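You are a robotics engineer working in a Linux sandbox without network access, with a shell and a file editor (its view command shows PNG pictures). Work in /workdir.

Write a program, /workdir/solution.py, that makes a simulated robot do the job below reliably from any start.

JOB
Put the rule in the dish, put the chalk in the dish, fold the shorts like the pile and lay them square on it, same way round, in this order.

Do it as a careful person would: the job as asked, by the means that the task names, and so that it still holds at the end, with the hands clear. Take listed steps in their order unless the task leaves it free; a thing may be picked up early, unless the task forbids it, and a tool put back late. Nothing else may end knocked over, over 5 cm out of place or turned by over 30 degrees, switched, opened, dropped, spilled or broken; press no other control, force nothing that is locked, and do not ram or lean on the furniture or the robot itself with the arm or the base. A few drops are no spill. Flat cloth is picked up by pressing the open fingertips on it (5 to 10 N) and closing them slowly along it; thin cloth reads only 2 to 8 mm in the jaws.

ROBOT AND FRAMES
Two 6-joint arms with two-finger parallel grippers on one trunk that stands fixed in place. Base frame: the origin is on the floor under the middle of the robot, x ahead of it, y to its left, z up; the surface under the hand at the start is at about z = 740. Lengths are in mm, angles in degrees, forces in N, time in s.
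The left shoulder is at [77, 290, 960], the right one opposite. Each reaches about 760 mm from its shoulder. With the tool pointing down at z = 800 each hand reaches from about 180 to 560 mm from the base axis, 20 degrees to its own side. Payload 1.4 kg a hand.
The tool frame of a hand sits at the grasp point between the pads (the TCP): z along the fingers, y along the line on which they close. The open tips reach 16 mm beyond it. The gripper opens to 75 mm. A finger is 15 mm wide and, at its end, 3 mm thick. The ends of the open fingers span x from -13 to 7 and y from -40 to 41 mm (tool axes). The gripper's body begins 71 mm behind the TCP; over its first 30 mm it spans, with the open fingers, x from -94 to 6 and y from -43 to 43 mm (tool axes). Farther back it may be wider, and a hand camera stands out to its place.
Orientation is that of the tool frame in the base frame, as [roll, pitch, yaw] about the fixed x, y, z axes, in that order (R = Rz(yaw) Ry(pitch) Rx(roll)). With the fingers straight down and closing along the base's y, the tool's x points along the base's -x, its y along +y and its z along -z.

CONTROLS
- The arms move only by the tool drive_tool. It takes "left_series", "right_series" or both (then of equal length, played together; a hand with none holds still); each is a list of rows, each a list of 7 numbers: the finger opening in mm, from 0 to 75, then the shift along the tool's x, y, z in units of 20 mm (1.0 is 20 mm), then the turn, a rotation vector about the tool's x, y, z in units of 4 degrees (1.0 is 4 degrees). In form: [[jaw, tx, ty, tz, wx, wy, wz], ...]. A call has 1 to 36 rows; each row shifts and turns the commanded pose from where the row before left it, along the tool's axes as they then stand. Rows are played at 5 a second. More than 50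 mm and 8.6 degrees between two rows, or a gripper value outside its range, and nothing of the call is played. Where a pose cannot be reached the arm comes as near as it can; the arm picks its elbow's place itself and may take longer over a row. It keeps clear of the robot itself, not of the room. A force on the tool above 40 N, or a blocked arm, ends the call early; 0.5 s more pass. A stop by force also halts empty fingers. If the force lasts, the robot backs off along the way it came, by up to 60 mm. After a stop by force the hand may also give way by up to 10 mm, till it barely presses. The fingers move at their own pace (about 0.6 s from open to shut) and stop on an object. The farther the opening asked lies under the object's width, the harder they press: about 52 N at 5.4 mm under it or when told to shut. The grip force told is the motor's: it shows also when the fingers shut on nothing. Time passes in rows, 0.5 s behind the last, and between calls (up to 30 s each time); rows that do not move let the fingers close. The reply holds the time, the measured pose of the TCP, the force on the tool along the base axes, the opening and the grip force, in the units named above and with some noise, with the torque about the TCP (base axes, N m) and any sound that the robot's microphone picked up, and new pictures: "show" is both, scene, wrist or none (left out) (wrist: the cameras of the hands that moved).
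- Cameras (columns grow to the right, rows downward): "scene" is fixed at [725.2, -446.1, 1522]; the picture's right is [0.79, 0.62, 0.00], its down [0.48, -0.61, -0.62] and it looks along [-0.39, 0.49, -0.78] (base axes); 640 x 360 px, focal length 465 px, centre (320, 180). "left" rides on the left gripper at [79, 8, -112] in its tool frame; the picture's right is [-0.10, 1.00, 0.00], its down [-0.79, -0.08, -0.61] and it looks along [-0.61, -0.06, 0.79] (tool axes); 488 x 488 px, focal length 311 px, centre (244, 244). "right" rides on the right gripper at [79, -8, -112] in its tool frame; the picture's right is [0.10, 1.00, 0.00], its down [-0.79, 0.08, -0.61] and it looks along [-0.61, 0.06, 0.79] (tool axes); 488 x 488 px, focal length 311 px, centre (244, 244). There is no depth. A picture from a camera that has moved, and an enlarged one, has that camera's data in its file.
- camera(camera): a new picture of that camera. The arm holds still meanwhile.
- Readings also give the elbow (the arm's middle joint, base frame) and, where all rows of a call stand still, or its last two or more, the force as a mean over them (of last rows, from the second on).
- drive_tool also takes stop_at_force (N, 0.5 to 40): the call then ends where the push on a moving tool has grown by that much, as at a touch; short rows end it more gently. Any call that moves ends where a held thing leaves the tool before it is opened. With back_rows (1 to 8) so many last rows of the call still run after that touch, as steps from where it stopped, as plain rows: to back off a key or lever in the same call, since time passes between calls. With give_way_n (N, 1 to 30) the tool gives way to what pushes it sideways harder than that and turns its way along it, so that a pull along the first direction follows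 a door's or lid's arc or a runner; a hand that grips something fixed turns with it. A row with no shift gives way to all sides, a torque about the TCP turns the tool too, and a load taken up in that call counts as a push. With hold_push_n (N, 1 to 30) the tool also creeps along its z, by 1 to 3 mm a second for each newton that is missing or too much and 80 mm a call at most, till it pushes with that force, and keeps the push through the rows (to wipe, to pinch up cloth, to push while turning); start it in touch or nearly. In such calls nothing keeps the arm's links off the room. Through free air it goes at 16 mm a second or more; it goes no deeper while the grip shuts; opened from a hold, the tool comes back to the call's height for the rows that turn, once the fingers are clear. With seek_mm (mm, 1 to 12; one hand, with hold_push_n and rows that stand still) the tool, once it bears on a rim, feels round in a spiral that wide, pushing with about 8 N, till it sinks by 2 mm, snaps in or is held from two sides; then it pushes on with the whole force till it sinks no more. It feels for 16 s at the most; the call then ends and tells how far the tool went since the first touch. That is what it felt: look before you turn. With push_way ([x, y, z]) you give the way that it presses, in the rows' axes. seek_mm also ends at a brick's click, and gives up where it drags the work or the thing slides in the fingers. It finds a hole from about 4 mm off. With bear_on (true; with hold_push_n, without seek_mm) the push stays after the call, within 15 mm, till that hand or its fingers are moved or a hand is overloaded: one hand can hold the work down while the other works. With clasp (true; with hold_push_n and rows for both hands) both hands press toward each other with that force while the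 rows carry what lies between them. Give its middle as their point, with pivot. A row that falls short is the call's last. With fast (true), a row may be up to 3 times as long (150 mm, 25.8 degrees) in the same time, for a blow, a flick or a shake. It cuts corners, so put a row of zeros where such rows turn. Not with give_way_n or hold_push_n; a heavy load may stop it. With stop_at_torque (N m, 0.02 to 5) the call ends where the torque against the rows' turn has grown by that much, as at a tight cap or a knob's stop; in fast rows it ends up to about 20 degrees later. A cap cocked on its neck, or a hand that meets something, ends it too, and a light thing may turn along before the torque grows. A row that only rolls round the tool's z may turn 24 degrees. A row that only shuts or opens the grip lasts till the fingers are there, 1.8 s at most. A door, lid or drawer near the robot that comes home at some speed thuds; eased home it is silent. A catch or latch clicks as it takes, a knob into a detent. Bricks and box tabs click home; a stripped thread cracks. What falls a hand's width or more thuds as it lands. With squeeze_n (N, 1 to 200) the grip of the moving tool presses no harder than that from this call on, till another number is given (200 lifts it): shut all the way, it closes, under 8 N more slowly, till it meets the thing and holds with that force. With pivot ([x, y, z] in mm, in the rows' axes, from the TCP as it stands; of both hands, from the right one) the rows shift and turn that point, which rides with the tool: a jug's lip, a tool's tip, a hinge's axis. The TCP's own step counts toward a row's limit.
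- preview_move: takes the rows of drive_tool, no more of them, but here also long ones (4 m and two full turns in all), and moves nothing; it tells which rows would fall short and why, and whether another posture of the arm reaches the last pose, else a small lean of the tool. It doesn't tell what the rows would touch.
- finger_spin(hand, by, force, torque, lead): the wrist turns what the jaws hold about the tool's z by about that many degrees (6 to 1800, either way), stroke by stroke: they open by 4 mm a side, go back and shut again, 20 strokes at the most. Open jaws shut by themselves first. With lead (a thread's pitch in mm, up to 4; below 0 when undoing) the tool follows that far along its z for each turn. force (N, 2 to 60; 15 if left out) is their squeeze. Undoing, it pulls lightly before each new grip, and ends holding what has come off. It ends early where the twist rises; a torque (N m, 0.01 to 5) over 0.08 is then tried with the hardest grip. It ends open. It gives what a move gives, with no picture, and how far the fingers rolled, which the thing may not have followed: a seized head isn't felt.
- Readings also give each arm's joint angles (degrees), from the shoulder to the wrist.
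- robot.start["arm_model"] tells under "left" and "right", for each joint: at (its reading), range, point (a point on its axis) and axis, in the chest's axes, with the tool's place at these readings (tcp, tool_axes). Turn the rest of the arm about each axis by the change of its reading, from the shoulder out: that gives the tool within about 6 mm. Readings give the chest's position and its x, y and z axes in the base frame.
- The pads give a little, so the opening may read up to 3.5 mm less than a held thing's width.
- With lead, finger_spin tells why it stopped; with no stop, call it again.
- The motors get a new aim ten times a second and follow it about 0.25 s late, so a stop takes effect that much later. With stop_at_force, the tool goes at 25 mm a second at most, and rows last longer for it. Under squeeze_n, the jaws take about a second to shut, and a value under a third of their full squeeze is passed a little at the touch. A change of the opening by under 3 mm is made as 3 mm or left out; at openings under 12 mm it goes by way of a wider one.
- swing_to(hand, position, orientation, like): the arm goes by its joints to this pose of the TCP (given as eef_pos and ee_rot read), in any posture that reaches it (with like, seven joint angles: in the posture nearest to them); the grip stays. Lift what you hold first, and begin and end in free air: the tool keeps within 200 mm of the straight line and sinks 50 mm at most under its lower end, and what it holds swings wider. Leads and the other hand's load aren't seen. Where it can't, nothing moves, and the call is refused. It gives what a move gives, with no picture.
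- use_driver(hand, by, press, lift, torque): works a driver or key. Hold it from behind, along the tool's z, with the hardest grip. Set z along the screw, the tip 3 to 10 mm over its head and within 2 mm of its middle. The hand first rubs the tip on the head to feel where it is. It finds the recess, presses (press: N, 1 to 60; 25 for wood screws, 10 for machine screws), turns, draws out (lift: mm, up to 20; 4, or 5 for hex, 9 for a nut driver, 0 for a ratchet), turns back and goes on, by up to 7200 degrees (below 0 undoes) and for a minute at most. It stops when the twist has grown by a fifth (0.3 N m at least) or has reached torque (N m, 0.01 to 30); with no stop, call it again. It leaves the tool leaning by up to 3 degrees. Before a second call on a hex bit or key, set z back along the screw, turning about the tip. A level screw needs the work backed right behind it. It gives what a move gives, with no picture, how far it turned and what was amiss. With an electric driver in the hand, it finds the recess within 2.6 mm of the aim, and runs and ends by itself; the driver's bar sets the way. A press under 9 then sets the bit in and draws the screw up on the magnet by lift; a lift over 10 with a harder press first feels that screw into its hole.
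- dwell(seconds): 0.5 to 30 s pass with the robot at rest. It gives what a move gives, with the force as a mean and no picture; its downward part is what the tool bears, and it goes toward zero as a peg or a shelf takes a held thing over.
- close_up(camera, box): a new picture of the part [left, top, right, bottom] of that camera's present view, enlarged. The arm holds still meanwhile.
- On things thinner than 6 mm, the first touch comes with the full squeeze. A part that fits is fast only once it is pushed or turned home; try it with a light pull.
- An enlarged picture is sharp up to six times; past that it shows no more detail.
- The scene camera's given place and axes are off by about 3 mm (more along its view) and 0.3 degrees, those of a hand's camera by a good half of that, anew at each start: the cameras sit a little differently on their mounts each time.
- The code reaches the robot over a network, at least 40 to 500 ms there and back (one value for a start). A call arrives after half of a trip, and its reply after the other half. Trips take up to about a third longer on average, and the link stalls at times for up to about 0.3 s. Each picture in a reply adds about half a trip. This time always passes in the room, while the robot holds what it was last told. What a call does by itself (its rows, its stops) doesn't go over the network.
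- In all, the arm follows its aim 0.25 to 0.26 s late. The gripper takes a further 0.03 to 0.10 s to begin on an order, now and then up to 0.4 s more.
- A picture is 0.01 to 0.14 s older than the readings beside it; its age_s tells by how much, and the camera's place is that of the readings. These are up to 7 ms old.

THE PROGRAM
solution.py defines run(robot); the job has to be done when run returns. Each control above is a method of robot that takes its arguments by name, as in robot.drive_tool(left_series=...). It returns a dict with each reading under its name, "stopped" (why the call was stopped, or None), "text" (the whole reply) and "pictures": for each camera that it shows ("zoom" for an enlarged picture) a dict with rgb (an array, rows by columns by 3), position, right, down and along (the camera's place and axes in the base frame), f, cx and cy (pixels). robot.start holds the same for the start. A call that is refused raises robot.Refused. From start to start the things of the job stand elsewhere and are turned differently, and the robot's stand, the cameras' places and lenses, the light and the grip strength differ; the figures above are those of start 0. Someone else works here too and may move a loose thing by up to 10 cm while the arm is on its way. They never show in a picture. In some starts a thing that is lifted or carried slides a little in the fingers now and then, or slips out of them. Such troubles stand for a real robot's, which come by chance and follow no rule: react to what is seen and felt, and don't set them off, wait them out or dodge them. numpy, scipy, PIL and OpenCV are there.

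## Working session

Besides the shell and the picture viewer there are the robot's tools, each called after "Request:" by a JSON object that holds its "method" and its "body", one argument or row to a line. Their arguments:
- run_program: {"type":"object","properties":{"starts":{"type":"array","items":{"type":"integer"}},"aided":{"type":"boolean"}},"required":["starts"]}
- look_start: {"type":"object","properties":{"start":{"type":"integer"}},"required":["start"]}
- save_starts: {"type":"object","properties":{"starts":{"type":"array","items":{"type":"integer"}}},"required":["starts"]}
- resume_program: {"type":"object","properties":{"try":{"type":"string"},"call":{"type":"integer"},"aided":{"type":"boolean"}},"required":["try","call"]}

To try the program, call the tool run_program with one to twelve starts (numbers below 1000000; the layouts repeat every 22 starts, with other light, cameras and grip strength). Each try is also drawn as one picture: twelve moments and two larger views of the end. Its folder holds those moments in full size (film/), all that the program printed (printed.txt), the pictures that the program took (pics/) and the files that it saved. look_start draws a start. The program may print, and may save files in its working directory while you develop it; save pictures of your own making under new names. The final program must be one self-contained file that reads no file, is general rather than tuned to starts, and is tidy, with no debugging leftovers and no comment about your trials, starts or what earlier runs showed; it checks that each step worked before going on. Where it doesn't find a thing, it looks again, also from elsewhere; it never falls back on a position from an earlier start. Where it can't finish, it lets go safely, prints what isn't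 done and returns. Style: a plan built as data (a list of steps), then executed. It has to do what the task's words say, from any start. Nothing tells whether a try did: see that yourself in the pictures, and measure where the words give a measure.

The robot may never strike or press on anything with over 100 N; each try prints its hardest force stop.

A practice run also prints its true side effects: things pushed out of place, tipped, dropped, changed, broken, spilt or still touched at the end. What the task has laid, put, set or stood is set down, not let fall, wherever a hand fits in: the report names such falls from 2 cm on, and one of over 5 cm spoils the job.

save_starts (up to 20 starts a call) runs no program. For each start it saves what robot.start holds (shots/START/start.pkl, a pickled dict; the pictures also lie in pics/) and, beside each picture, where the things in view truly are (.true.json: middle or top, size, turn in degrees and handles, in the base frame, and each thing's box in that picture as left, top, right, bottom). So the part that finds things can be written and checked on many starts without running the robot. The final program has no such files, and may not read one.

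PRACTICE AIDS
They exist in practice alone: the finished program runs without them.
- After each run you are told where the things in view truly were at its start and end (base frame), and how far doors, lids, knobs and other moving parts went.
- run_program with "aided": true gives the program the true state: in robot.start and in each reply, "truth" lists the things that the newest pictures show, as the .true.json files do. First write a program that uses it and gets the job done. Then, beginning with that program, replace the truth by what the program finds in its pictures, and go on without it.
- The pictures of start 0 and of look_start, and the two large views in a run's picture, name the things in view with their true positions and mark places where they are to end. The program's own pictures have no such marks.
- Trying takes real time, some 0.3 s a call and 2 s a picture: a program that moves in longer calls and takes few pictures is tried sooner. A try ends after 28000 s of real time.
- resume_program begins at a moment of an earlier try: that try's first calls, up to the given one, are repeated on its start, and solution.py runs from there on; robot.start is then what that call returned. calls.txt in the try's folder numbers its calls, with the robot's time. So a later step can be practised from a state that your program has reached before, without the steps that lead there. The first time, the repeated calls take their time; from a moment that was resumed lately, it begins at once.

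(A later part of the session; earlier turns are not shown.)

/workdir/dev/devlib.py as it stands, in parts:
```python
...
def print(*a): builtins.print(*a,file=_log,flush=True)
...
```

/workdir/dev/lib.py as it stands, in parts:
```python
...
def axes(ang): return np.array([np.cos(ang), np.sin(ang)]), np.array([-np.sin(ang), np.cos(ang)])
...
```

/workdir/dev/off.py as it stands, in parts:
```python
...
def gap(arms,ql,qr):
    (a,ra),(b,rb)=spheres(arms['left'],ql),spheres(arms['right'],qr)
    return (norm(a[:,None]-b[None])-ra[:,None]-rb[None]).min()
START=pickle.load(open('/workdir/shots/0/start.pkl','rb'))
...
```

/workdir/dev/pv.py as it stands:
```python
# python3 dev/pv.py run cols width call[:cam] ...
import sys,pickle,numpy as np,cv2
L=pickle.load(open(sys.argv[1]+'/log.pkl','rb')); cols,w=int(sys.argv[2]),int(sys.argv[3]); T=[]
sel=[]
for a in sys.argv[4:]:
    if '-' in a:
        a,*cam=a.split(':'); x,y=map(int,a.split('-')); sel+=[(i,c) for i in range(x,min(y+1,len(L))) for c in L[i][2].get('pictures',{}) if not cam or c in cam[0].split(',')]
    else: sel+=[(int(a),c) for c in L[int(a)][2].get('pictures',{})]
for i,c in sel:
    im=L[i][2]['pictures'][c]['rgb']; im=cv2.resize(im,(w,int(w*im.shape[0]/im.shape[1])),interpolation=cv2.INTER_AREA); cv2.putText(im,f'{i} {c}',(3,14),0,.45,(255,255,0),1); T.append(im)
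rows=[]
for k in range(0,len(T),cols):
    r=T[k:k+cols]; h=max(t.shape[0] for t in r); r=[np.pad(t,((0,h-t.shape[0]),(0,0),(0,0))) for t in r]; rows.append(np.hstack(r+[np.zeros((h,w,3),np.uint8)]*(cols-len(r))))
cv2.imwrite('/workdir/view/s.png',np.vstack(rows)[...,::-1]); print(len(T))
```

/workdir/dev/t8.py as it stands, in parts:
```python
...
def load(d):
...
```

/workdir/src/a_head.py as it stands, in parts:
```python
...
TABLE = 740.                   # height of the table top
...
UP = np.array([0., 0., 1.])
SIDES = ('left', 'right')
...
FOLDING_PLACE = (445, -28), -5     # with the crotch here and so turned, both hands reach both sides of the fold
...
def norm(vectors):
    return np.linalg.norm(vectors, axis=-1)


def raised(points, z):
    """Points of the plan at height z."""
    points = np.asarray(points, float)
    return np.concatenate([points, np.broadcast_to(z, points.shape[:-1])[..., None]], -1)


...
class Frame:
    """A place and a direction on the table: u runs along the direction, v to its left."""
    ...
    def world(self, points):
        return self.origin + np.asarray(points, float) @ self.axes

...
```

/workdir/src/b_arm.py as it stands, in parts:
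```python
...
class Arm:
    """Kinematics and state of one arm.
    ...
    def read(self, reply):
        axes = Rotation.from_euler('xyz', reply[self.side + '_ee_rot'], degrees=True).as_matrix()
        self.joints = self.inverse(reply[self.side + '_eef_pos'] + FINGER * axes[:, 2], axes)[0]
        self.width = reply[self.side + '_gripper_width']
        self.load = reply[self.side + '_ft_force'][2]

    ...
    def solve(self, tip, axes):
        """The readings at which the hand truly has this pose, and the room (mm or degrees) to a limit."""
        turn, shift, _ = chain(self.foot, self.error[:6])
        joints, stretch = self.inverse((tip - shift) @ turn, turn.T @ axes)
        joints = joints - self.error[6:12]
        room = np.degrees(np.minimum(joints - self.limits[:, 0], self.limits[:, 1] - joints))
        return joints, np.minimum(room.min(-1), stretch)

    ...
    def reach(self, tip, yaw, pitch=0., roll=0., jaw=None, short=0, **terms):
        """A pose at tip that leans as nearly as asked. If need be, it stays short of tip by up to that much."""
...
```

View /workdir/view/s.png

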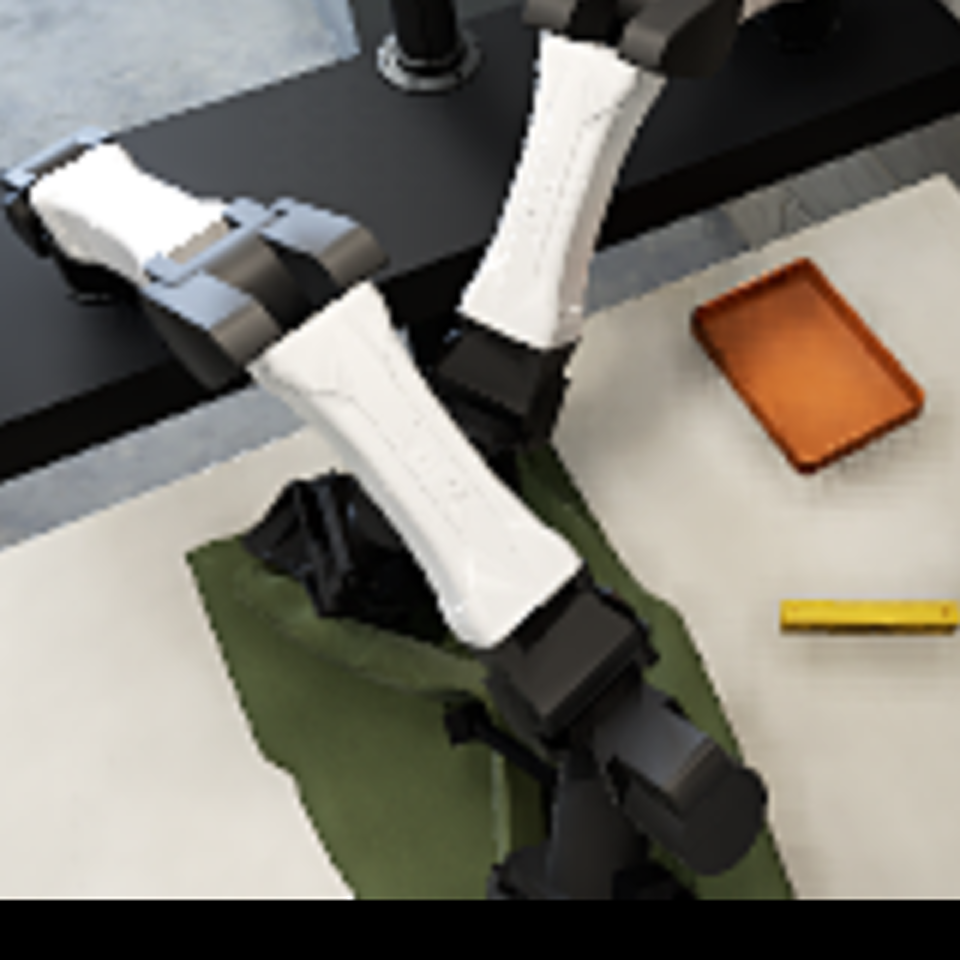

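```bash
cd /workdir && cat > dev/t20.py <<'E'
exec(open('/workdir/dev/off.py').read())
arms={s:Arm(START,s) for s in SIDES}
def q(side,tip,yaw,p,r,**k):
    pose=arms[side].reach(np.array(tip,float),yaw,p,r,short=100,**k)
    j,room=arms[side].solve(pose.tip,pose.axes); e=Rotation.from_matrix(pose.axes@np.diag([-1.,1,-1])).as_euler('ZXY',degrees=True)
    return j,np.round([e[0],-e[2],e[1]]),norm(pose.tip-tip),room
for s in (21,10,3,8,18,13):
    L=pickle.load(open(f'/workdir/runs/039_start{s}/log.pkl','rb'))
    out=[]
    for i,(n,kw,r) in enumerate(L):
        if 'left_series' in kw and 'right_series' in kw and 75<i<150 and r['left_gripper_width']<35 and r['left_eef_pos'][1]<-150:
            for a in arms.values(): a.read(r)
            out.append((i,round(gap(arms,arms['left'].joints,arms['right'].joints)),round(r['right_elbow'][2])))
    print(s,out)
f=Frame((440,-20),-4)
lt=raised(f.world([-139,-255]),760); rt=raised(f.world([230,-171]),760)
print(lt,rt)
for lp,lr in ((-5,-56),(-5,-65),(10,-60),(-20,-60)):
  jl,el,_,_=q('left',lt,f.angle,lp,lr)
  for yaw,rp,rr in ((0,30,-30),(0,44,-30),(0,50,-30),(0,44,-15),(0,44,-45),(-20,44,-30),(20,44,-30),(20,44,-45),(40,44,-45)):
    jr,er,sh,room=q('right',rt,f.angle+yaw,rp,rr)
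    print('L',el,'R',er,'elbow',np.degrees(jr[2]).round(),'room',room.round(),'gap',round(gap(arms,jl,jr)))
E
python3 dev/t20.py
```

```text
21 [(85, 18, 1015), (86, 18, 1015), (87, 2, 980), (88, 2, 981), (89, 20, 1023), (90, 12, 1022), (91, 11, 1020), (92, 4, 1076), (93, -3, 1135)]
10 [(85, 5, 1001), (86, 4, 1000), (87, 11, 999), (88, 10, 996), (89, 1, 990), (90, 10, 1017), (91, 6, 1010), (92, 1, 1077), (93, -9, 1129)]
3 [(85, 14, 1010), (86, 14, 1011), (87, 18, 1011), (88, 18, 1008), (89, 9, 1011), (90, 13, 1020), (91, 9, 1020), (92, 7, 1085), (93, -6, 1134)]
8 [(131, -3, 1037), (132, -3, 1037), (133, 1, 1002), (134, 13, 997), (135, -13, 1020), (136, -2, 1044), (137, 2, 1051), (138, 8, 1067), (139, -12, 1132)]
18 []
13 [(128, 41, 1070), (132, 5, 1016), (133, 5, 1016), (134, 4, 1008), (135, 2, 1004), (136, 7, 1027), (137, 10, 1043), (138, 10, 1047), (139, 12, 1096), (140, -3, 1148)]
[ 283.6 -264.7  760. ] [ 657.5 -206.6  760. ]
L [ -4.  -5. -56.] R [ -4.  36. -30.] elbow 34.0 room 8.0 gap 30
L [ -4.  -5. -56.] R [ -4.  44. -30.] elbow 61.0 room 43.0 gap 40
L [ -4.  -5. -56.] R [ -4.  48. -30.] elbow 69.0 room 51.0 gap 35
L [ -4.  -5. -56.] R [ -4.  44. -15.] elbow 69.0 room 57.0 gap 59
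L [ -4.  -5. -56.] R [ -4.  44. -45.] elbow 51.0 room 27.0 gap 11
L [ -4.  -5. -56.] R [-24.  48. -24.] elbow 38.0 room 12.0 gap 25
L [ -4.  -5. -56.] R [ 16.  44. -30.] elbow 81.0 room 59.0 gap 32
L [ -4.  -5. -56.] R [ 16.  44. -45.] elbow 81.0 room 54.0 gap 2
L [ -4.  -5. -56.] R [ 36.  44. -45.] elbow 95.0 room 57.0 gap -9
L [ -4.  -3. -63.] R [ -4.  36. -30.] elbow 34.0 room 8.0 gap 58
L [ -4.  -3. -63.] R [ -4.  44. -30.] elbow 61.0 room 43.0 gap 62
L [ -4.  -3. -63.] R [ -4.  48. -30.] elbow 69.0 room 51.0 gap 55
L [ -4.  -3. -63.] R [ -4.  44. -15.] elbow 69.0 room 57.0 gap 61
L [ -4.  -3. -63.] R [ -4.  44. -45.] elbow 51.0 room 27.0 gap 37
L [ -4.  -3. -63.] R [-24.  48. -24.] elbow 38.0 room 12.0 gap 53
L [ -4.  -3. -63.] R [ 16.  44. -30.] elbow 81.0 room 59.0 gap 50
L [ -4.  -3. -63.] R [ 16.  44. -45.] elbow 81.0 room 54.0 gap 17
L [ -4.  -3. -63.] R [ 36.  44. -45.] elbow 95.0 room 57.0 gap 9
L [ -4.   2. -60.] R [ -4.  36. -30.] elbow 34.0 room 8.0 gap 54
L [ -4.   2. -60.] R [ -4.  44. -30.] elbow 61.0 room 43.0 gap 65
L [ -4.   2. -60.] R [ -4.  48. -30.] elbow 69.0 room 51.0 gap 59
L [ -4.   2. -60.] R [ -4.  44. -15.] elbow 69.0 room 57.0 gap 71
L [ -4.   2. -60.] R [ -4.  44. -45.] elbow 51.0 room 27.0 gap 36
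L [ -4.   2. -60.] R [-24.  48. -24.] elbow 38.0 room 12.0 gap 50
L [ -4.   2. -60.] R [ 16.  44. -30.] elbow 81.0 room 59.0 gap 57
L [ -4.   2. -60.] R [ 16.  44. -45.] elbow 81.0 room 54.0 gap 26
L [ -4.   2. -60.] R [ 36.  44. -45.] elbow 95.0 room 57.0 gap 17
L [ -4. -14. -56.] R [ -4.  36. -30.] elbow 34.0 room 8.0 gap 10
L [ -4. -14. -56.] R [ -4.  44. -30.] elbow 61.0 room 43.0 gap 18
L [ -4. -14. -56.] R [ -4.  48. -30.] elbow 69.0 room 51.0 gap 13
L [ -4. -14. -56.] R [ -4.  44. -15.] elbow 69.0 room 57.0 gap 41
L [ -4. -14. -56.] R [ -4.  44. -45.] elbow 51.0 room 27.0 gap -12
L [ -4. -14. -56.] R [-24.  48. -24.] elbow 38.0 room 12.0 gap 5
L [ -4. -14. -56.] R [ 16.  44. -30.] elbow 81.0 room 59.0 gap 12
L [ -4. -14. -56.] R [ 16.  44. -45.] elbow 81.0 room 54.0 gap -19
L [ -4. -14. -56.] R [ 36.  44. -45.] elbow 95.0 room 57.0 gap -31
```

```bash
cd /workdir && cat > dev/t21.py <<'E'
exec(open('/workdir/dev/off.py').read())
arms={s:Arm(START,s) for s in SIDES}
def ypr(r,side):
    R=Rotation.from_euler('xyz',r[side+'_ee_rot'],degrees=True).as_matrix(); e=Rotation.from_matrix(R@np.diag([-1.,1,-1])).as_euler('ZXY',degrees=True); return np.round([e[0],-e[2],e[1]]).astype(int).tolist()
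for d in sorted(glob.glob('/workdir/runs/%s_start*'%sys.argv[1])):
    L=pickle.load(open(d+'/log.pkl','rb')); print(d.split('/')[-1]); k=0
    for i,(n,kw,r) in enumerate(L):
        if 'left_series' in kw and 'right_series' in kw and 0<r['left_gripper_width']<35 and r['left_eef_pos'][1]<-150 and r['right_eef_pos'][0]>550:
            for a in arms.values(): a.read(r)
            tt=r['true_tips']; k+=1
            if k in (2,3,4) or 'other arm' in r['text']: print('  ',i,'gap',round(gap(arms,arms['left'].joints,arms['right'].joints)),'elb',round(r['right_joint angles'][3]),ypr(r,'left'),ypr(r,'right'),'missL',(tt['left'][0]-tt['left'][1]).round(),'R',(tt['right'][0]-tt['right'][1]).round(),'F',np.round(r['left_ft_force']),np.round(r['right_ft_force']),'MEET'*('other arm' in r['text']))
E
python3 dev/t21.py 038; python3 dev/t21.py 039
```

```text
038_start0
   96 gap 4 elb 36 [-1, -5, -51] [-2, 36, -27] missL [ 6. -2. -1.] R [ -5.  -1. -12.] F [-2.  6.  3.] [-12.  -2.   4.] 
   97 gap 4 elb 32 [-1, -5, -51] [-2, 35, -27] missL [ 3. -1. -4.] R [-4. -2. -7.] F [ 7. -5. -1.] [1. 2. 0.] 
   98 gap 1 elb 26 [-1, -5, -51] [-1, 35, -28] missL [ 3.  0. -3.] R [-3. -1. -3.] F [ 8. -5. -1.] [-11.  -3.   2.] 
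   99 gap -2 elb 26 [-1, -5, -52] [-2, 35, -27] missL [0. 0. 0.] R [0. 0. 0.] F [-3.  6.  3.] [ 7.  2. -2.] MEET
038_start12
   96 gap 3 elb 32 [-9, 3, -54] [-7, 40, -24] missL [ 5. -5. -2.] R [ 0. -1. -9.] F [-3.  8.  3.] [ 3.  2. -1.] 
   97 gap 3 elb 32 [-8, 3, -54] [-7, 40, -24] missL [ 4. -4. -3.] R [ -0.  -1. -11.] F [-3.  6.  3.] [ 6.  3. -2.] 
   98 gap 7 elb 31 [-8, 2, -53] [-7, 40, -24] missL [ 2.  0. -7.] R [ 1.  0. -3.] F [ 5. -6. -4.] [3. 2. 0.] 
   100 gap -4 elb 25 [-8, 2, -53] [-7, 40, -24] missL [ -0.  -0. -10.] R [0. 0. 0.] F [ 5. -6. -3.] [-5. -1. -0.] MEET
038_start13
038_start15
   87 gap 0 elb 36 [3, -3, -53] [4, 29, -31] missL [36. -5.  4.] R [-14. -11. -11.] F [ 6. 12.  6.] [-12.  -5.   3.] 
   88 gap 7 elb 26 [5, -10, -51] [1, 33, -29] missL [0. 0. 0.] R [0. 0. 0.] F [10. -5. -1.] [-12.  -4.   4.] MEET
   89 gap 19 elb 38 [5, -9, -52] [2, 31, -29] missL [0. 0. 0.] R [-13.  -3.  -7.] F [ 4.  3. -2.] [ 6.  3. -1.] MEET
038_start18
   97 gap -23 elb 33 [6, 1, -51] [0, 38, -35] missL [52.  4. -2.] R [ -8. -22. -17.] F [ 5. 20.  3.] [-12. -13.   9.] 
   98 gap -24 elb 32 [7, 0, -50] [0, 38, -35] missL [48.  6. -6.] R [ -7. -22. -17.] F [10. 10.  3.] [-13. -11.   7.] 
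   99 gap -18 elb 28 [12, -2, -51] [2, 35, -35] missL [0. 0. 0.] R [0. 0. 0.] F [6. 1. 1.] [ 5.  0. -5.] MEET
038_start3
   85 gap -10 elb 32 [-11, 5, -54] [-2, 37, -32] missL [ 9. -7. -0.] R [-2. -1. -8.] F [-2.  7.  2.] [-1.  1.  3.] 
   86 gap -10 elb 32 [-11, 4, -53] [-2, 37, -32] missL [ 9. -6. -2.] R [-2. -1. -8.] F [-1.  7.  2.] [-0.  1.  3.] 
   87 gap -5 elb 31 [-11, 4, -53] [-1, 36, -32] missL [ 5. -1. -6.] R [-2. -1. -5.] F [ 7. -5. -2.] [-10.  -4.   1.] 
   88 gap -6 elb 31 [-11, 5, -53] [-1, 35, -32] missL [0. 0. 0.] R [0. 0. 0.] F [-1.  4.  1.] [ 7.  4. -1.] MEET
038_start46
   85 gap -9 elb 36 [-6, 0, -53] [-6, 42, -29] missL [ 8. -3.  2.] R [ -4.   1. -10.] F [-2.  6.  3.] [-2.  1.  4.] 
   86 gap -10 elb 36 [-5, 0, -53] [-6, 42, -29] missL [ 8. -3.  1.] R [ -3.   1. -10.] F [-3.  6.  4.] [-3.  2.  4.] 
   87 gap -3 elb 34 [-5, -1, -53] [-6, 42, -29] missL [ 4. -1. -4.] R [-2. -1. -8.] F [ 7. -4. -1.] [-11.  -4.   3.] 
038_start8
039_start10
   86 gap 4 elb 31 [-3, -1, -58] [-1, 38, -31] missL [ 9. -1. -1.] R [ -2.   2. -11.] F [-1.  6.  2.] [-11.  -3.   5.] 
   87 gap 11 elb 30 [-3, -2, -58] [-1, 37, -31] missL [ 5.  0. -5.] R [-3. -1. -7.] F [ 8. -4. -2.] [-0.  1.  1.] 
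   88 gap 10 elb 27 [-3, -1, -58] [0, 36, -32] missL [ 3.  0. -4.] R [-3. -2. -4.] F [ 8. -3. -2.] [-11.  -4.   2.] 
   89 gap 1 elb 21 [-2, -4, -58] [-2, 39, -30] missL [ -7.  -0. -12.] R [0. 0. 0.] F [ 4. -5. -4.] [-5. -2.  2.] MEET
039_start12
   108 gap 23 elb 33 [-13, 7, -60] [-8, 40, -25] missL [ 5. -3. -0.] R [  1.   0. -13.] F [-3.  6.  3.] [ 6.  3. -2.] 
   109 gap 30 elb 32 [-12, 6, -59] [-8, 40, -25] missL [ 2.  0. -5.] R [ 1.  0. -8.] F [ 3. -3. -1.] [-1.  1. -3.] 
   110 gap 31 elb 32 [-12, 6, -59] [-8, 40, -25] missL [ 1.  1. -4.] R [ 1.  1. -3.] F [ 4. -5. -4.] [-0.  1. -2.] 
039_start13
   132 gap 5 elb 35 [-10, 8, -60] [0, 34, -30] missL [14. -2. -1.] R [ -6.  -1. -11.] F [0. 9. 3.] [-1.  2.  4.] 
   133 gap 5 elb 35 [-9, 8, -60] [0, 34, -31] missL [14. -2. -2.] R [ -6.  -1. -11.] F [0. 8. 2.] [-0.  2.  2.] 
   134 gap 4 elb 30 [-9, 8, -60] [0, 34, -31] missL [10. -1. -4.] R [-4. -2. -6.] F [ 9. -3. -1.] [-12.  -4.   1.] 
   135 gap 2 elb 28 [-9, 8, -60] [0, 34, -31] missL [ 9. -1. -3.] R [0. 0. 0.] F [ 9. -3. -1.] [-11.  -4.   2.] MEET
039_start16
   86 gap 24 elb 35 [1, -9, -59] [-5, 38, -27] missL [ 5. -0. -2.] R [ 1.  1. -9.] F [-2.  7.  3.] [-9. -2.  4.] 
   87 gap 26 elb 35 [2, -9, -58] [-5, 38, -28] missL [ 2.  0. -3.] R [ 0. -0. -7.] F [ 5. -3. -1.] [-8. -1.  2.] 
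   88 gap 27 elb 35 [2, -9, -58] [-5, 37, -28] missL [ 1. -0. -2.] R [-1. -1. -6.] F [ 7. -3. -2.] [-2. -1.  0.] 
039_start18
   174 gap 4 elb 46 [-4, 5, -57] [-2, 28, -39] missL [65. -9.  6.] R [-12. -33. -12.] F [12. 24. 16.] [ -5. -15.  -4.] 
   175 gap 6 elb 25 [-3, 6, -56] [-4, 30, -39] missL [0. 0. 0.] R [0. 0. 0.] F [19. 23. 14.] [-15. -23.  -3.] 
   176 gap 11 elb 32 [-3, 6, -56] [-3, 27, -40] missL [0. 0. 0.] R [0. 0. 0.] F [17. 25. 14.] [  5. -14. -11.] 
039_start19
   86 gap 18 elb 35 [1, -8, -54] [-3, 37, -29] missL [ 5. -1. -2.] R [-5. -2. -8.] F [-2.  7.  4.] [-11.  -4.   3.] 
   87 gap 20 elb 31 [2, -8, -54] [-2, 36, -29] missL [ 3.  1. -6.] R [-4. -2. -5.] F [ 8. -4.  0.] [-11.  -3.   2.] 
   88 gap 13 elb 23 [2, -7, -54] [-2, 36, -29] missL [ 3.  0. -4.] R [-2. -1. -3.] F [ 7. -4. -3.] [-9. -3.  1.] 
039_start21
   86 gap 18 elb 38 [-3, 1, -60] [4, 31, -34] missL [29. -4. -0.] R [-15. -11. -14.] F [6. 9. 6.] [-17.  -7.   5.] 
   87 gap 2 elb 25 [-2, 4, -61] [9, 22, -35] missL [27. -3. -1.] R [-31. -15. -33.] F [15.  6.  4.] [  0.  -4. -10.] 
   88 gap 2 elb 24 [-3, 7, -61] [8, 24, -35] missL [0. 0. 0.] R [0. 0. 0.] F [3. 1. 1.] [3. 1. 3.] MEET
039_start3
   86 gap 14 elb 34 [-15, 7, -59] [-2, 37, -32] missL [ 5. -6. -2.] R [-2.  1. -8.] F [-2.  7.  3.] [1. 2. 3.] 
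   87 gap 18 elb 33 [-14, 6, -59] [-2, 37, -32] missL [ 2. -2. -3.] R [-2. -1. -6.] F [ 6. -5. -2.] [-0.  1.  0.] 
   88 gap 18 elb 31 [-13, 6, -59] [-2, 36, -32] missL [ 1.  1. -3.] R [-1. -1. -2.] F [ 7. -5. -2.] [-10.  -3.   2.] 
039_start46
   86 gap 16 elb 37 [-7, 1, -58] [-7, 40, -30] missL [10. -1. -1.] R [ -2.  -0. -10.] F [-0.  5.  3.] [-11.  -3.   6.] 
   87 gap 22 elb 36 [-6, 1, -58] [-7, 40, -30] missL [ 7. -1. -3.] R [-2. -1. -7.] F [ 5.  0. -0.] [-11.  -4.   3.] 
   88 gap 22 elb 35 [-6, 1, -58] [-6, 39, -30] missL [ 4. -0. -3.] R [-3. -1. -5.] F [ 8. -4. -1.] [-12.  -4.   2.] 
039_start5
   86 gap 19 elb 36 [-6, 1, -54] [0, 37, -26] missL [ 2.  2. -3.] R [-1. -1. -7.] F [1. 3. 1.] [-9. -1.  4.] 
   87 gap 19 elb 36 [-6, 1, -54] [0, 37, -26] missL [ 1.  1. -3.] R [-0. -1. -6.] F [ 2.  1. -0.] [-2.  1.  3.] 
   88 gap 19 elb 35 [-5, 1, -54] [0, 37, -26] missL [ 1.  1. -3.] R [-0. -0. -5.] F [-1.  4. -0.] [-6. -2.  2.] 
039_start6
   86 gap 19 elb 36 [-15, 12, -59] [-3, 32, -31] missL [32. -5.  3.] R [-12. -11. -14.] F [ 5. 12.  6.] [-18.  -6.   7.] 
   87 gap 16 elb 25 [-12, 7, -59] [-5, 34, -29] missL [-2. -1. -7.] R [ -1.  -1. -11.] F [ 6. -4. -1.] [4. 3. 2.] 
   88 gap 11 elb 22 [-12, 7, -59] [-4, 34, -29] missL [0. 0. 0.] R [0. 0. 0.] F [ 6. -4. -2.] [ 1. -0. -2.] MEET
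039_start8
   132 gap -3 elb 48 [0, 7, -57] [7, 31, -36] missL [46. -2.  4.] R [-21. -22. -12.] F [ 5. 19. 10.] [-14. -12.   7.] 
   133 gap 1 elb 32 [0, 11, -57] [8, 28, -37] missL [41. -0.  2.] R [-15. -19. -10.] F [18. 12.  7.] [-18. -18.   0.] 
   134 gap 13 elb 28 [2, 3, -57] [5, 31, -34] missL [0. 0. 0.] R [0. 0. 0.] F [12.  7.  3.] [-10.  -6.   5.] MEET
```

```bash
cd /workdir && cat > dev/t22.py <<'E'
exec(open('/workdir/dev/off.py').read())
for d in sorted(glob.glob('/workdir/runs/%s_start*'%sys.argv[1])):
    L=pickle.load(open(d+'/log.pkl','rb')); out=[]; k=0; P={}
    for i,(n,kw,r) in enumerate(L):
        if 'squeeze_n' in kw and 'hold_push_n' in kw and k==0:
            s='left' if 'left_series' in kw else 'right'; P[s]=r['true_tips'][s][0]
        if 'left_series' in kw and 'right_series' in kw and len(P)==2 and 0<r['left_gripper_width']<10 and k<4:
            tt=r['true_tips']; k+=1
            if k==1: out.append('pinched %d'%norm(P['left']-P['right']))
            out.append('%d: %d/%d'%(i,norm(tt['left'][0]-tt['right'][0]),norm(tt['left'][1]-tt['right'][1])))
    print(d.split('/')[-1],*out)
E
python3 dev/t22.py 038; python3 dev/t22.py 039; python3 dev/pv.py runs/039_start21 3 480 82 83 84; cp view/s.png view/a.png; python3 dev/pv.py runs/039_start10 3 480 82 83 84; python3 -c "
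import cv2,numpy as np
cv2.imwrite('view/s.png',np.vstack([cv2.imread('view/a.png'),cv2.imread('view/s.png')]))"
```

```text
038_start0 pinched 359 90: 359/360 91: 366/364 95: 367/378 96: 367/378
038_start12 pinched 196 148: 209/213 149: 206/213
038_start13
038_start15 pinched 360 81: 356/358 82: 352/363 86: 326/376 87: 326/376
038_start18 pinched 310 92: 341/360 93: 332/364 97: 314/377 98: 317/377
038_start3 pinched 358 80: 354/359 81: 363/364 85: 368/377 86: 368/377
038_start46 pinched 368 80: 355/360 81: 364/365 85: 368/378 86: 368/378
038_start8
039_start10 pinched 362 80: 349/358 81: 363/363 85: 366/376 86: 366/376
039_start12 pinched 195 157: 208/213 158: 205/213
039_start13 pinched 330 127: 332/339 128: 336/342 132: 338/356 133: 338/356
039_start16 pinched 369 80: 360/361 81: 366/365 85: 375/378 86: 375/378
039_start18 pinched 314 168: 321/344 169: 312/345 173: 281/361 174: 281/361
039_start19 pinched 358 80: 354/360 81: 365/365 85: 367/378 86: 367/378
039_start21 pinched 359 80: 355/361 81: 355/365 85: 334/379 86: 334/379
039_start3 pinched 361 80: 355/361 81: 367/365 85: 373/378 86: 372/378
039_start46 pinched 361 80: 356/360 81: 364/365 85: 367/378 86: 367/378
039_start5 pinched 366 80: 354/359 81: 368/363 85: 373/376 86: 373/376
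039_start6 pinched 366 80: 357/359 81: 356/364 85: 333/377 86: 334/377
039_start8 pinched 315 126: 321/337 127: 306/341 131: 286/355 132: 286/355
3
3
```

View /workdir/view/s.png

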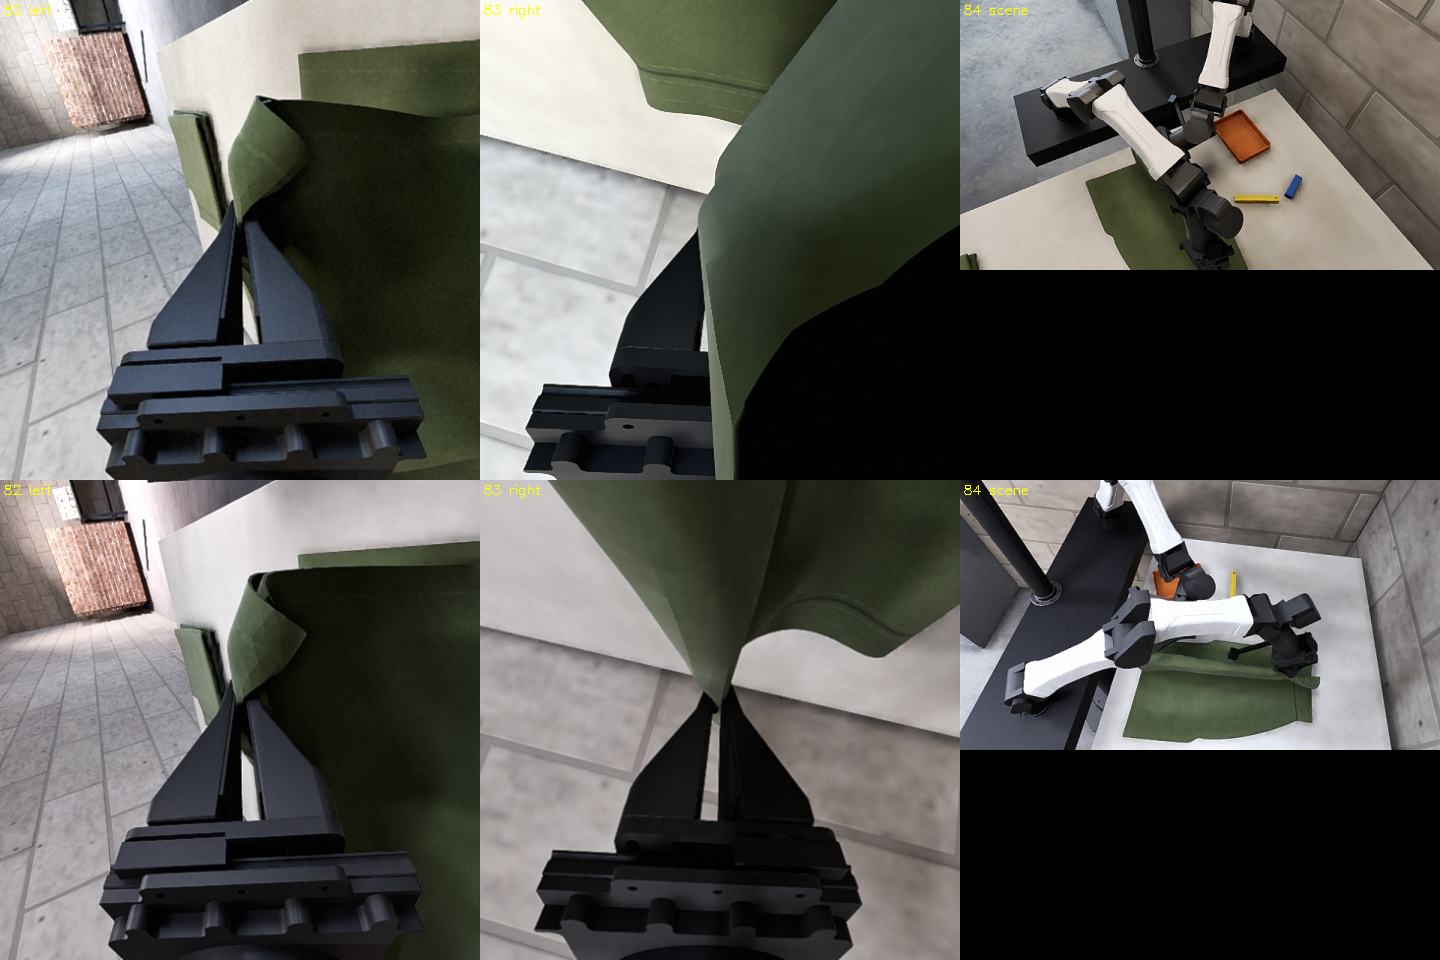

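```bash
cd /workdir && cat > dev/t23.py <<'E'
exec(open('/workdir/dev/off.py').read())
arms={s:Arm(START,s) for s in SIDES}
def ypr(R): e=Rotation.from_matrix(R@np.diag([-1.,1,-1])).as_euler('ZXY',degrees=True); return np.round([e[0],-e[2],e[1]]).astype(int).tolist()
def path(start,leans,along=dict(left=-131,right=217),span=dict(left=256,right=171),T=dict(left=(-8,-1,0),right=(12,-8,0))):
    def lifted(out,up,slope):
        way=np.array([0,np.cos(np.radians(slope)),np.sin(np.radians(slope))])
        return {s:span['left']*np.array([0,out,up])-(span['left']-span[s])*way for s in SIDES}
    def over(part):
        arc=(1+.4*part*(1-part))*np.array([0,-part,1-part]); return {s:(span[s]-8)*arc+part*np.array(T[s])+20*UP for s in SIDES}
    goal=Frame(*FOLDING_PLACE); mid=Frame((start.origin+goal.origin)/2,(start.angle+goal.angle)/2); fin=Frame((442,-20),-4)
    st=[(start,lifted(1.1,.08,0)),(start,lifted(1,.36,20)),(mid,lifted(.85,.71,45)),(goal,lifted(.63,.95,62))]+[(goal,over(p)) for p in (0,.25,.5)]+[(fin,over(.75)),(fin,over(1)),(fin,over(1))]
    for (f,pl),lean in zip(st,leans):
        P={s:arms[s].reach(raised(f.world([along[s]+pl[s][0],pl[s][1]]),TABLE+pl[s][2]),f.angle+l[0],l[1],l[2],short=100) for s,l in zip(SIDES,lean)}
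        q={s:arms[s].solve(*P[s][:2])[0] for s in SIDES}
        r=P['right']; d=P['left'].tip-r.tip; d/=norm(d); cam=r.tip+r.axes@[88,0,-128]-r.tip
        off=cam-d*(cam@d); side=np.cross(UP,-d); side/=norm(side); upv=np.cross(-d,side)
        print('  L',ypr(P['left'].axes),'R',ypr(r.axes),r.tip.round(),'elbow',np.degrees(q['right'][2]).round(),'cam off seam (v,z)',round(off@side),round(off@upv),'gap',round(gap(arms,q['left'],q['right'])))
old=[((0,-5,a),(0,30,b)) for a,b in ((-2,-2),(-10,0),(-35,0),(-50,10),(-65,-15),(-65,-15),(-65,-15),(-60,-30),(-56,-30),(-56,-30))]
new=[((0,-5,-2),(0,30,-2)),((0,-5,-10),(12,30,0)),((0,-5,-35),(24,30,0)),((0,-5,-50),(28,30,0))]+[((0,0,-65),(28,30,-5))]*3+[((0,3,-64),(24,32,-15)),((0,3,-62),(20,36,-25)),((0,3,-62),(6,40,-25))]
for nm,l in (('old',old),('new',new)):
  for s in (Frame((418,-258),-5),):
    print(nm); path(s,l)
path(Frame((368,-308),-5),new)
path(Frame((418,-208),-5),new,along=dict(left=-131,right=190),span=dict(left=256,right=178))
E
python3 dev/t23.py
```

```text
old
  L [-5, -5, -2] R [-5, 36, 0] [651. -81. 760.] elbow 34.0 cam off seam (v,z) -35 52 gap 56
  L [-5, -5, -10] R [-5, 34, 2] [ 650. -101.  803.] elbow 35.0 cam off seam (v,z) -34 45 gap 78
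  L [-5, -5, -35] R [-5, 48, 8] [661.  -5. 862.] elbow 34.0 cam off seam (v,z) -29 -6 gap 97
  L [-5, -5, -50] R [-5, 52, 32] [672.  74. 908.] elbow 35.0 cam off seam (v,z) -23 -24 gap 128
  L [-5, -5, -65] R [-5, 54, -7] [661. -47. 923.] elbow 34.0 cam off seam (v,z) 0 -33 gap 44
  L [-5, -5, -65] R [-5, 46, -7] [660. -93. 891.] elbow 35.0 cam off seam (v,z) 12 -4 gap 60
  L [-5, -5, -65] R [-5, 40, -11] [ 659. -141.  850.] elbow 36.0 cam off seam (v,z) 26 21 gap 60
  L [-4, -5, -60] R [-4, 40, -30] [ 658. -173.  804.] elbow 34.0 cam off seam (v,z) 46 27 gap 27
  L [-4, -5, -56] R [-4, 36, -28] [ 659. -207.  760.] elbow 36.0 cam off seam (v,z) 54 46 gap 37
  L [-4, -5, -56] R [-4, 36, -28] [ 659. -207.  760.] elbow 36.0 cam off seam (v,z) 54 46 gap 37
new
  L [-5, -5, -2] R [-5, 36, 0] [651. -81. 760.] elbow 34.0 cam off seam (v,z) -35 52 gap 56
  L [-5, -5, -10] R [7, 34, 0] [ 650. -101.  803.] elbow 39.0 cam off seam (v,z) -61 46 gap 84
  L [-5, -5, -35] R [19, 46, 4] [661.  -5. 862.] elbow 35.0 cam off seam (v,z) -87 4 gap 130
  L [-5, -5, -50] R [23, 60, 10] [672.  74. 908.] elbow 35.0 cam off seam (v,z) -86 -39 gap 141
  L [-5, 0, -65] R [23, 46, -11] [661. -47. 923.] elbow 34.0 cam off seam (v,z) -68 -8 gap 92
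  L [-5, 0, -65] R [23, 40, -5] [660. -93. 891.] elbow 35.0 cam off seam (v,z) -59 14 gap 102
  L [-5, 0, -65] R [23, 34, -5] [ 659. -141.  850.] elbow 36.0 cam off seam (v,z) -47 39 gap 96
  L [-4, 3, -64] R [20, 32, -15] [ 658. -173.  804.] elbow 49.0 cam off seam (v,z) -19 51 gap 99
  L [-4, 3, -62] R [16, 36, -25] [ 659. -207.  760.] elbow 66.0 cam off seam (v,z) 1 47 gap 84
  L [-4, 3, -62] R [2, 40, -25] [ 659. -207.  760.] elbow 61.0 cam off seam (v,z) 33 38 gap 74
  L [-5, -5, -2] R [-5, 30, -2] [ 601. -131.  760.] elbow 63.0 cam off seam (v,z) -31 67 gap 55
  L [-5, -5, -10] R [7, 30, 0] [ 600. -151.  803.] elbow 68.0 cam off seam (v,z) -59 56 gap 80
  L [-5, -5, -35] R [19, 40, 0] [636. -30. 862.] elbow 40.0 cam off seam (v,z) -83 20 gap 129
  L [-5, -5, -50] R [23, 60, 10] [672.  74. 908.] elbow 35.0 cam off seam (v,z) -86 -39 gap 141
  L [-5, 0, -65] R [23, 46, -11] [661. -47. 923.] elbow 34.0 cam off seam (v,z) -68 -8 gap 92
  L [-5, 0, -65] R [23, 40, -5] [660. -93. 891.] elbow 35.0 cam off seam (v,z) -59 14 gap 102
  L [-5, 0, -65] R [23, 34, -5] [ 659. -141.  850.] elbow 36.0 cam off seam (v,z) -47 39 gap 96
  L [-4, 3, -64] R [20, 32, -15] [ 658. -173.  804.] elbow 49.0 cam off seam (v,z) -19 51 gap 99
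  L [-4, 3, -62] R [16, 36, -25] [ 659. -207.  760.] elbow 66.0 cam off seam (v,z) 1 47 gap 84
  L [-4, 3, -62] R [2, 40, -25] [ 659. -207.  760.] elbow 61.0 cam off seam (v,z) 33 38 gap 74
  L [-5, -5, -2] R [-5, 38, 0] [625. -22. 760.] elbow 36.0 cam off seam (v,z) -35 47 gap 42
  L [-5, -5, -10] R [7, 34, 0] [623. -43. 805.] elbow 38.0 cam off seam (v,z) -61 46 gap 75
  L [-5, -5, -35] R [19, 44, 6] [635.  27. 867.] elbow 34.0 cam off seam (v,z) -87 10 gap 118
  L [-5, -5, -50] R [23, 56, 4] [645.  80. 914.] elbow 34.0 cam off seam (v,z) -88 -28 gap 110
  L [-5, 0, -65] R [23, 42, -5] [634. -45. 930.] elbow 36.0 cam off seam (v,z) -68 3 gap 96
  L [-5, 0, -65] R [23, 36, -5] [633. -92. 897.] elbow 40.0 cam off seam (v,z) -57 25 gap 103
  L [-5, 0, -65] R [23, 30, -5] [ 632. -142.  854.] elbow 42.0 cam off seam (v,z) -45 49 gap 99
  L [-4, 3, -64] R [20, 32, -15] [ 631. -177.  806.] elbow 65.0 cam off seam (v,z) -20 51 gap 78
  L [-4, 3, -62] R [16, 36, -25] [ 631. -212.  760.] elbow 79.0 cam off seam (v,z) 1 47 gap 61
  L [-4, 3, -62] R [2, 40, -25] [ 631. -212.  760.] elbow 75.0 cam off seam (v,z) 32 38 gap 48
```

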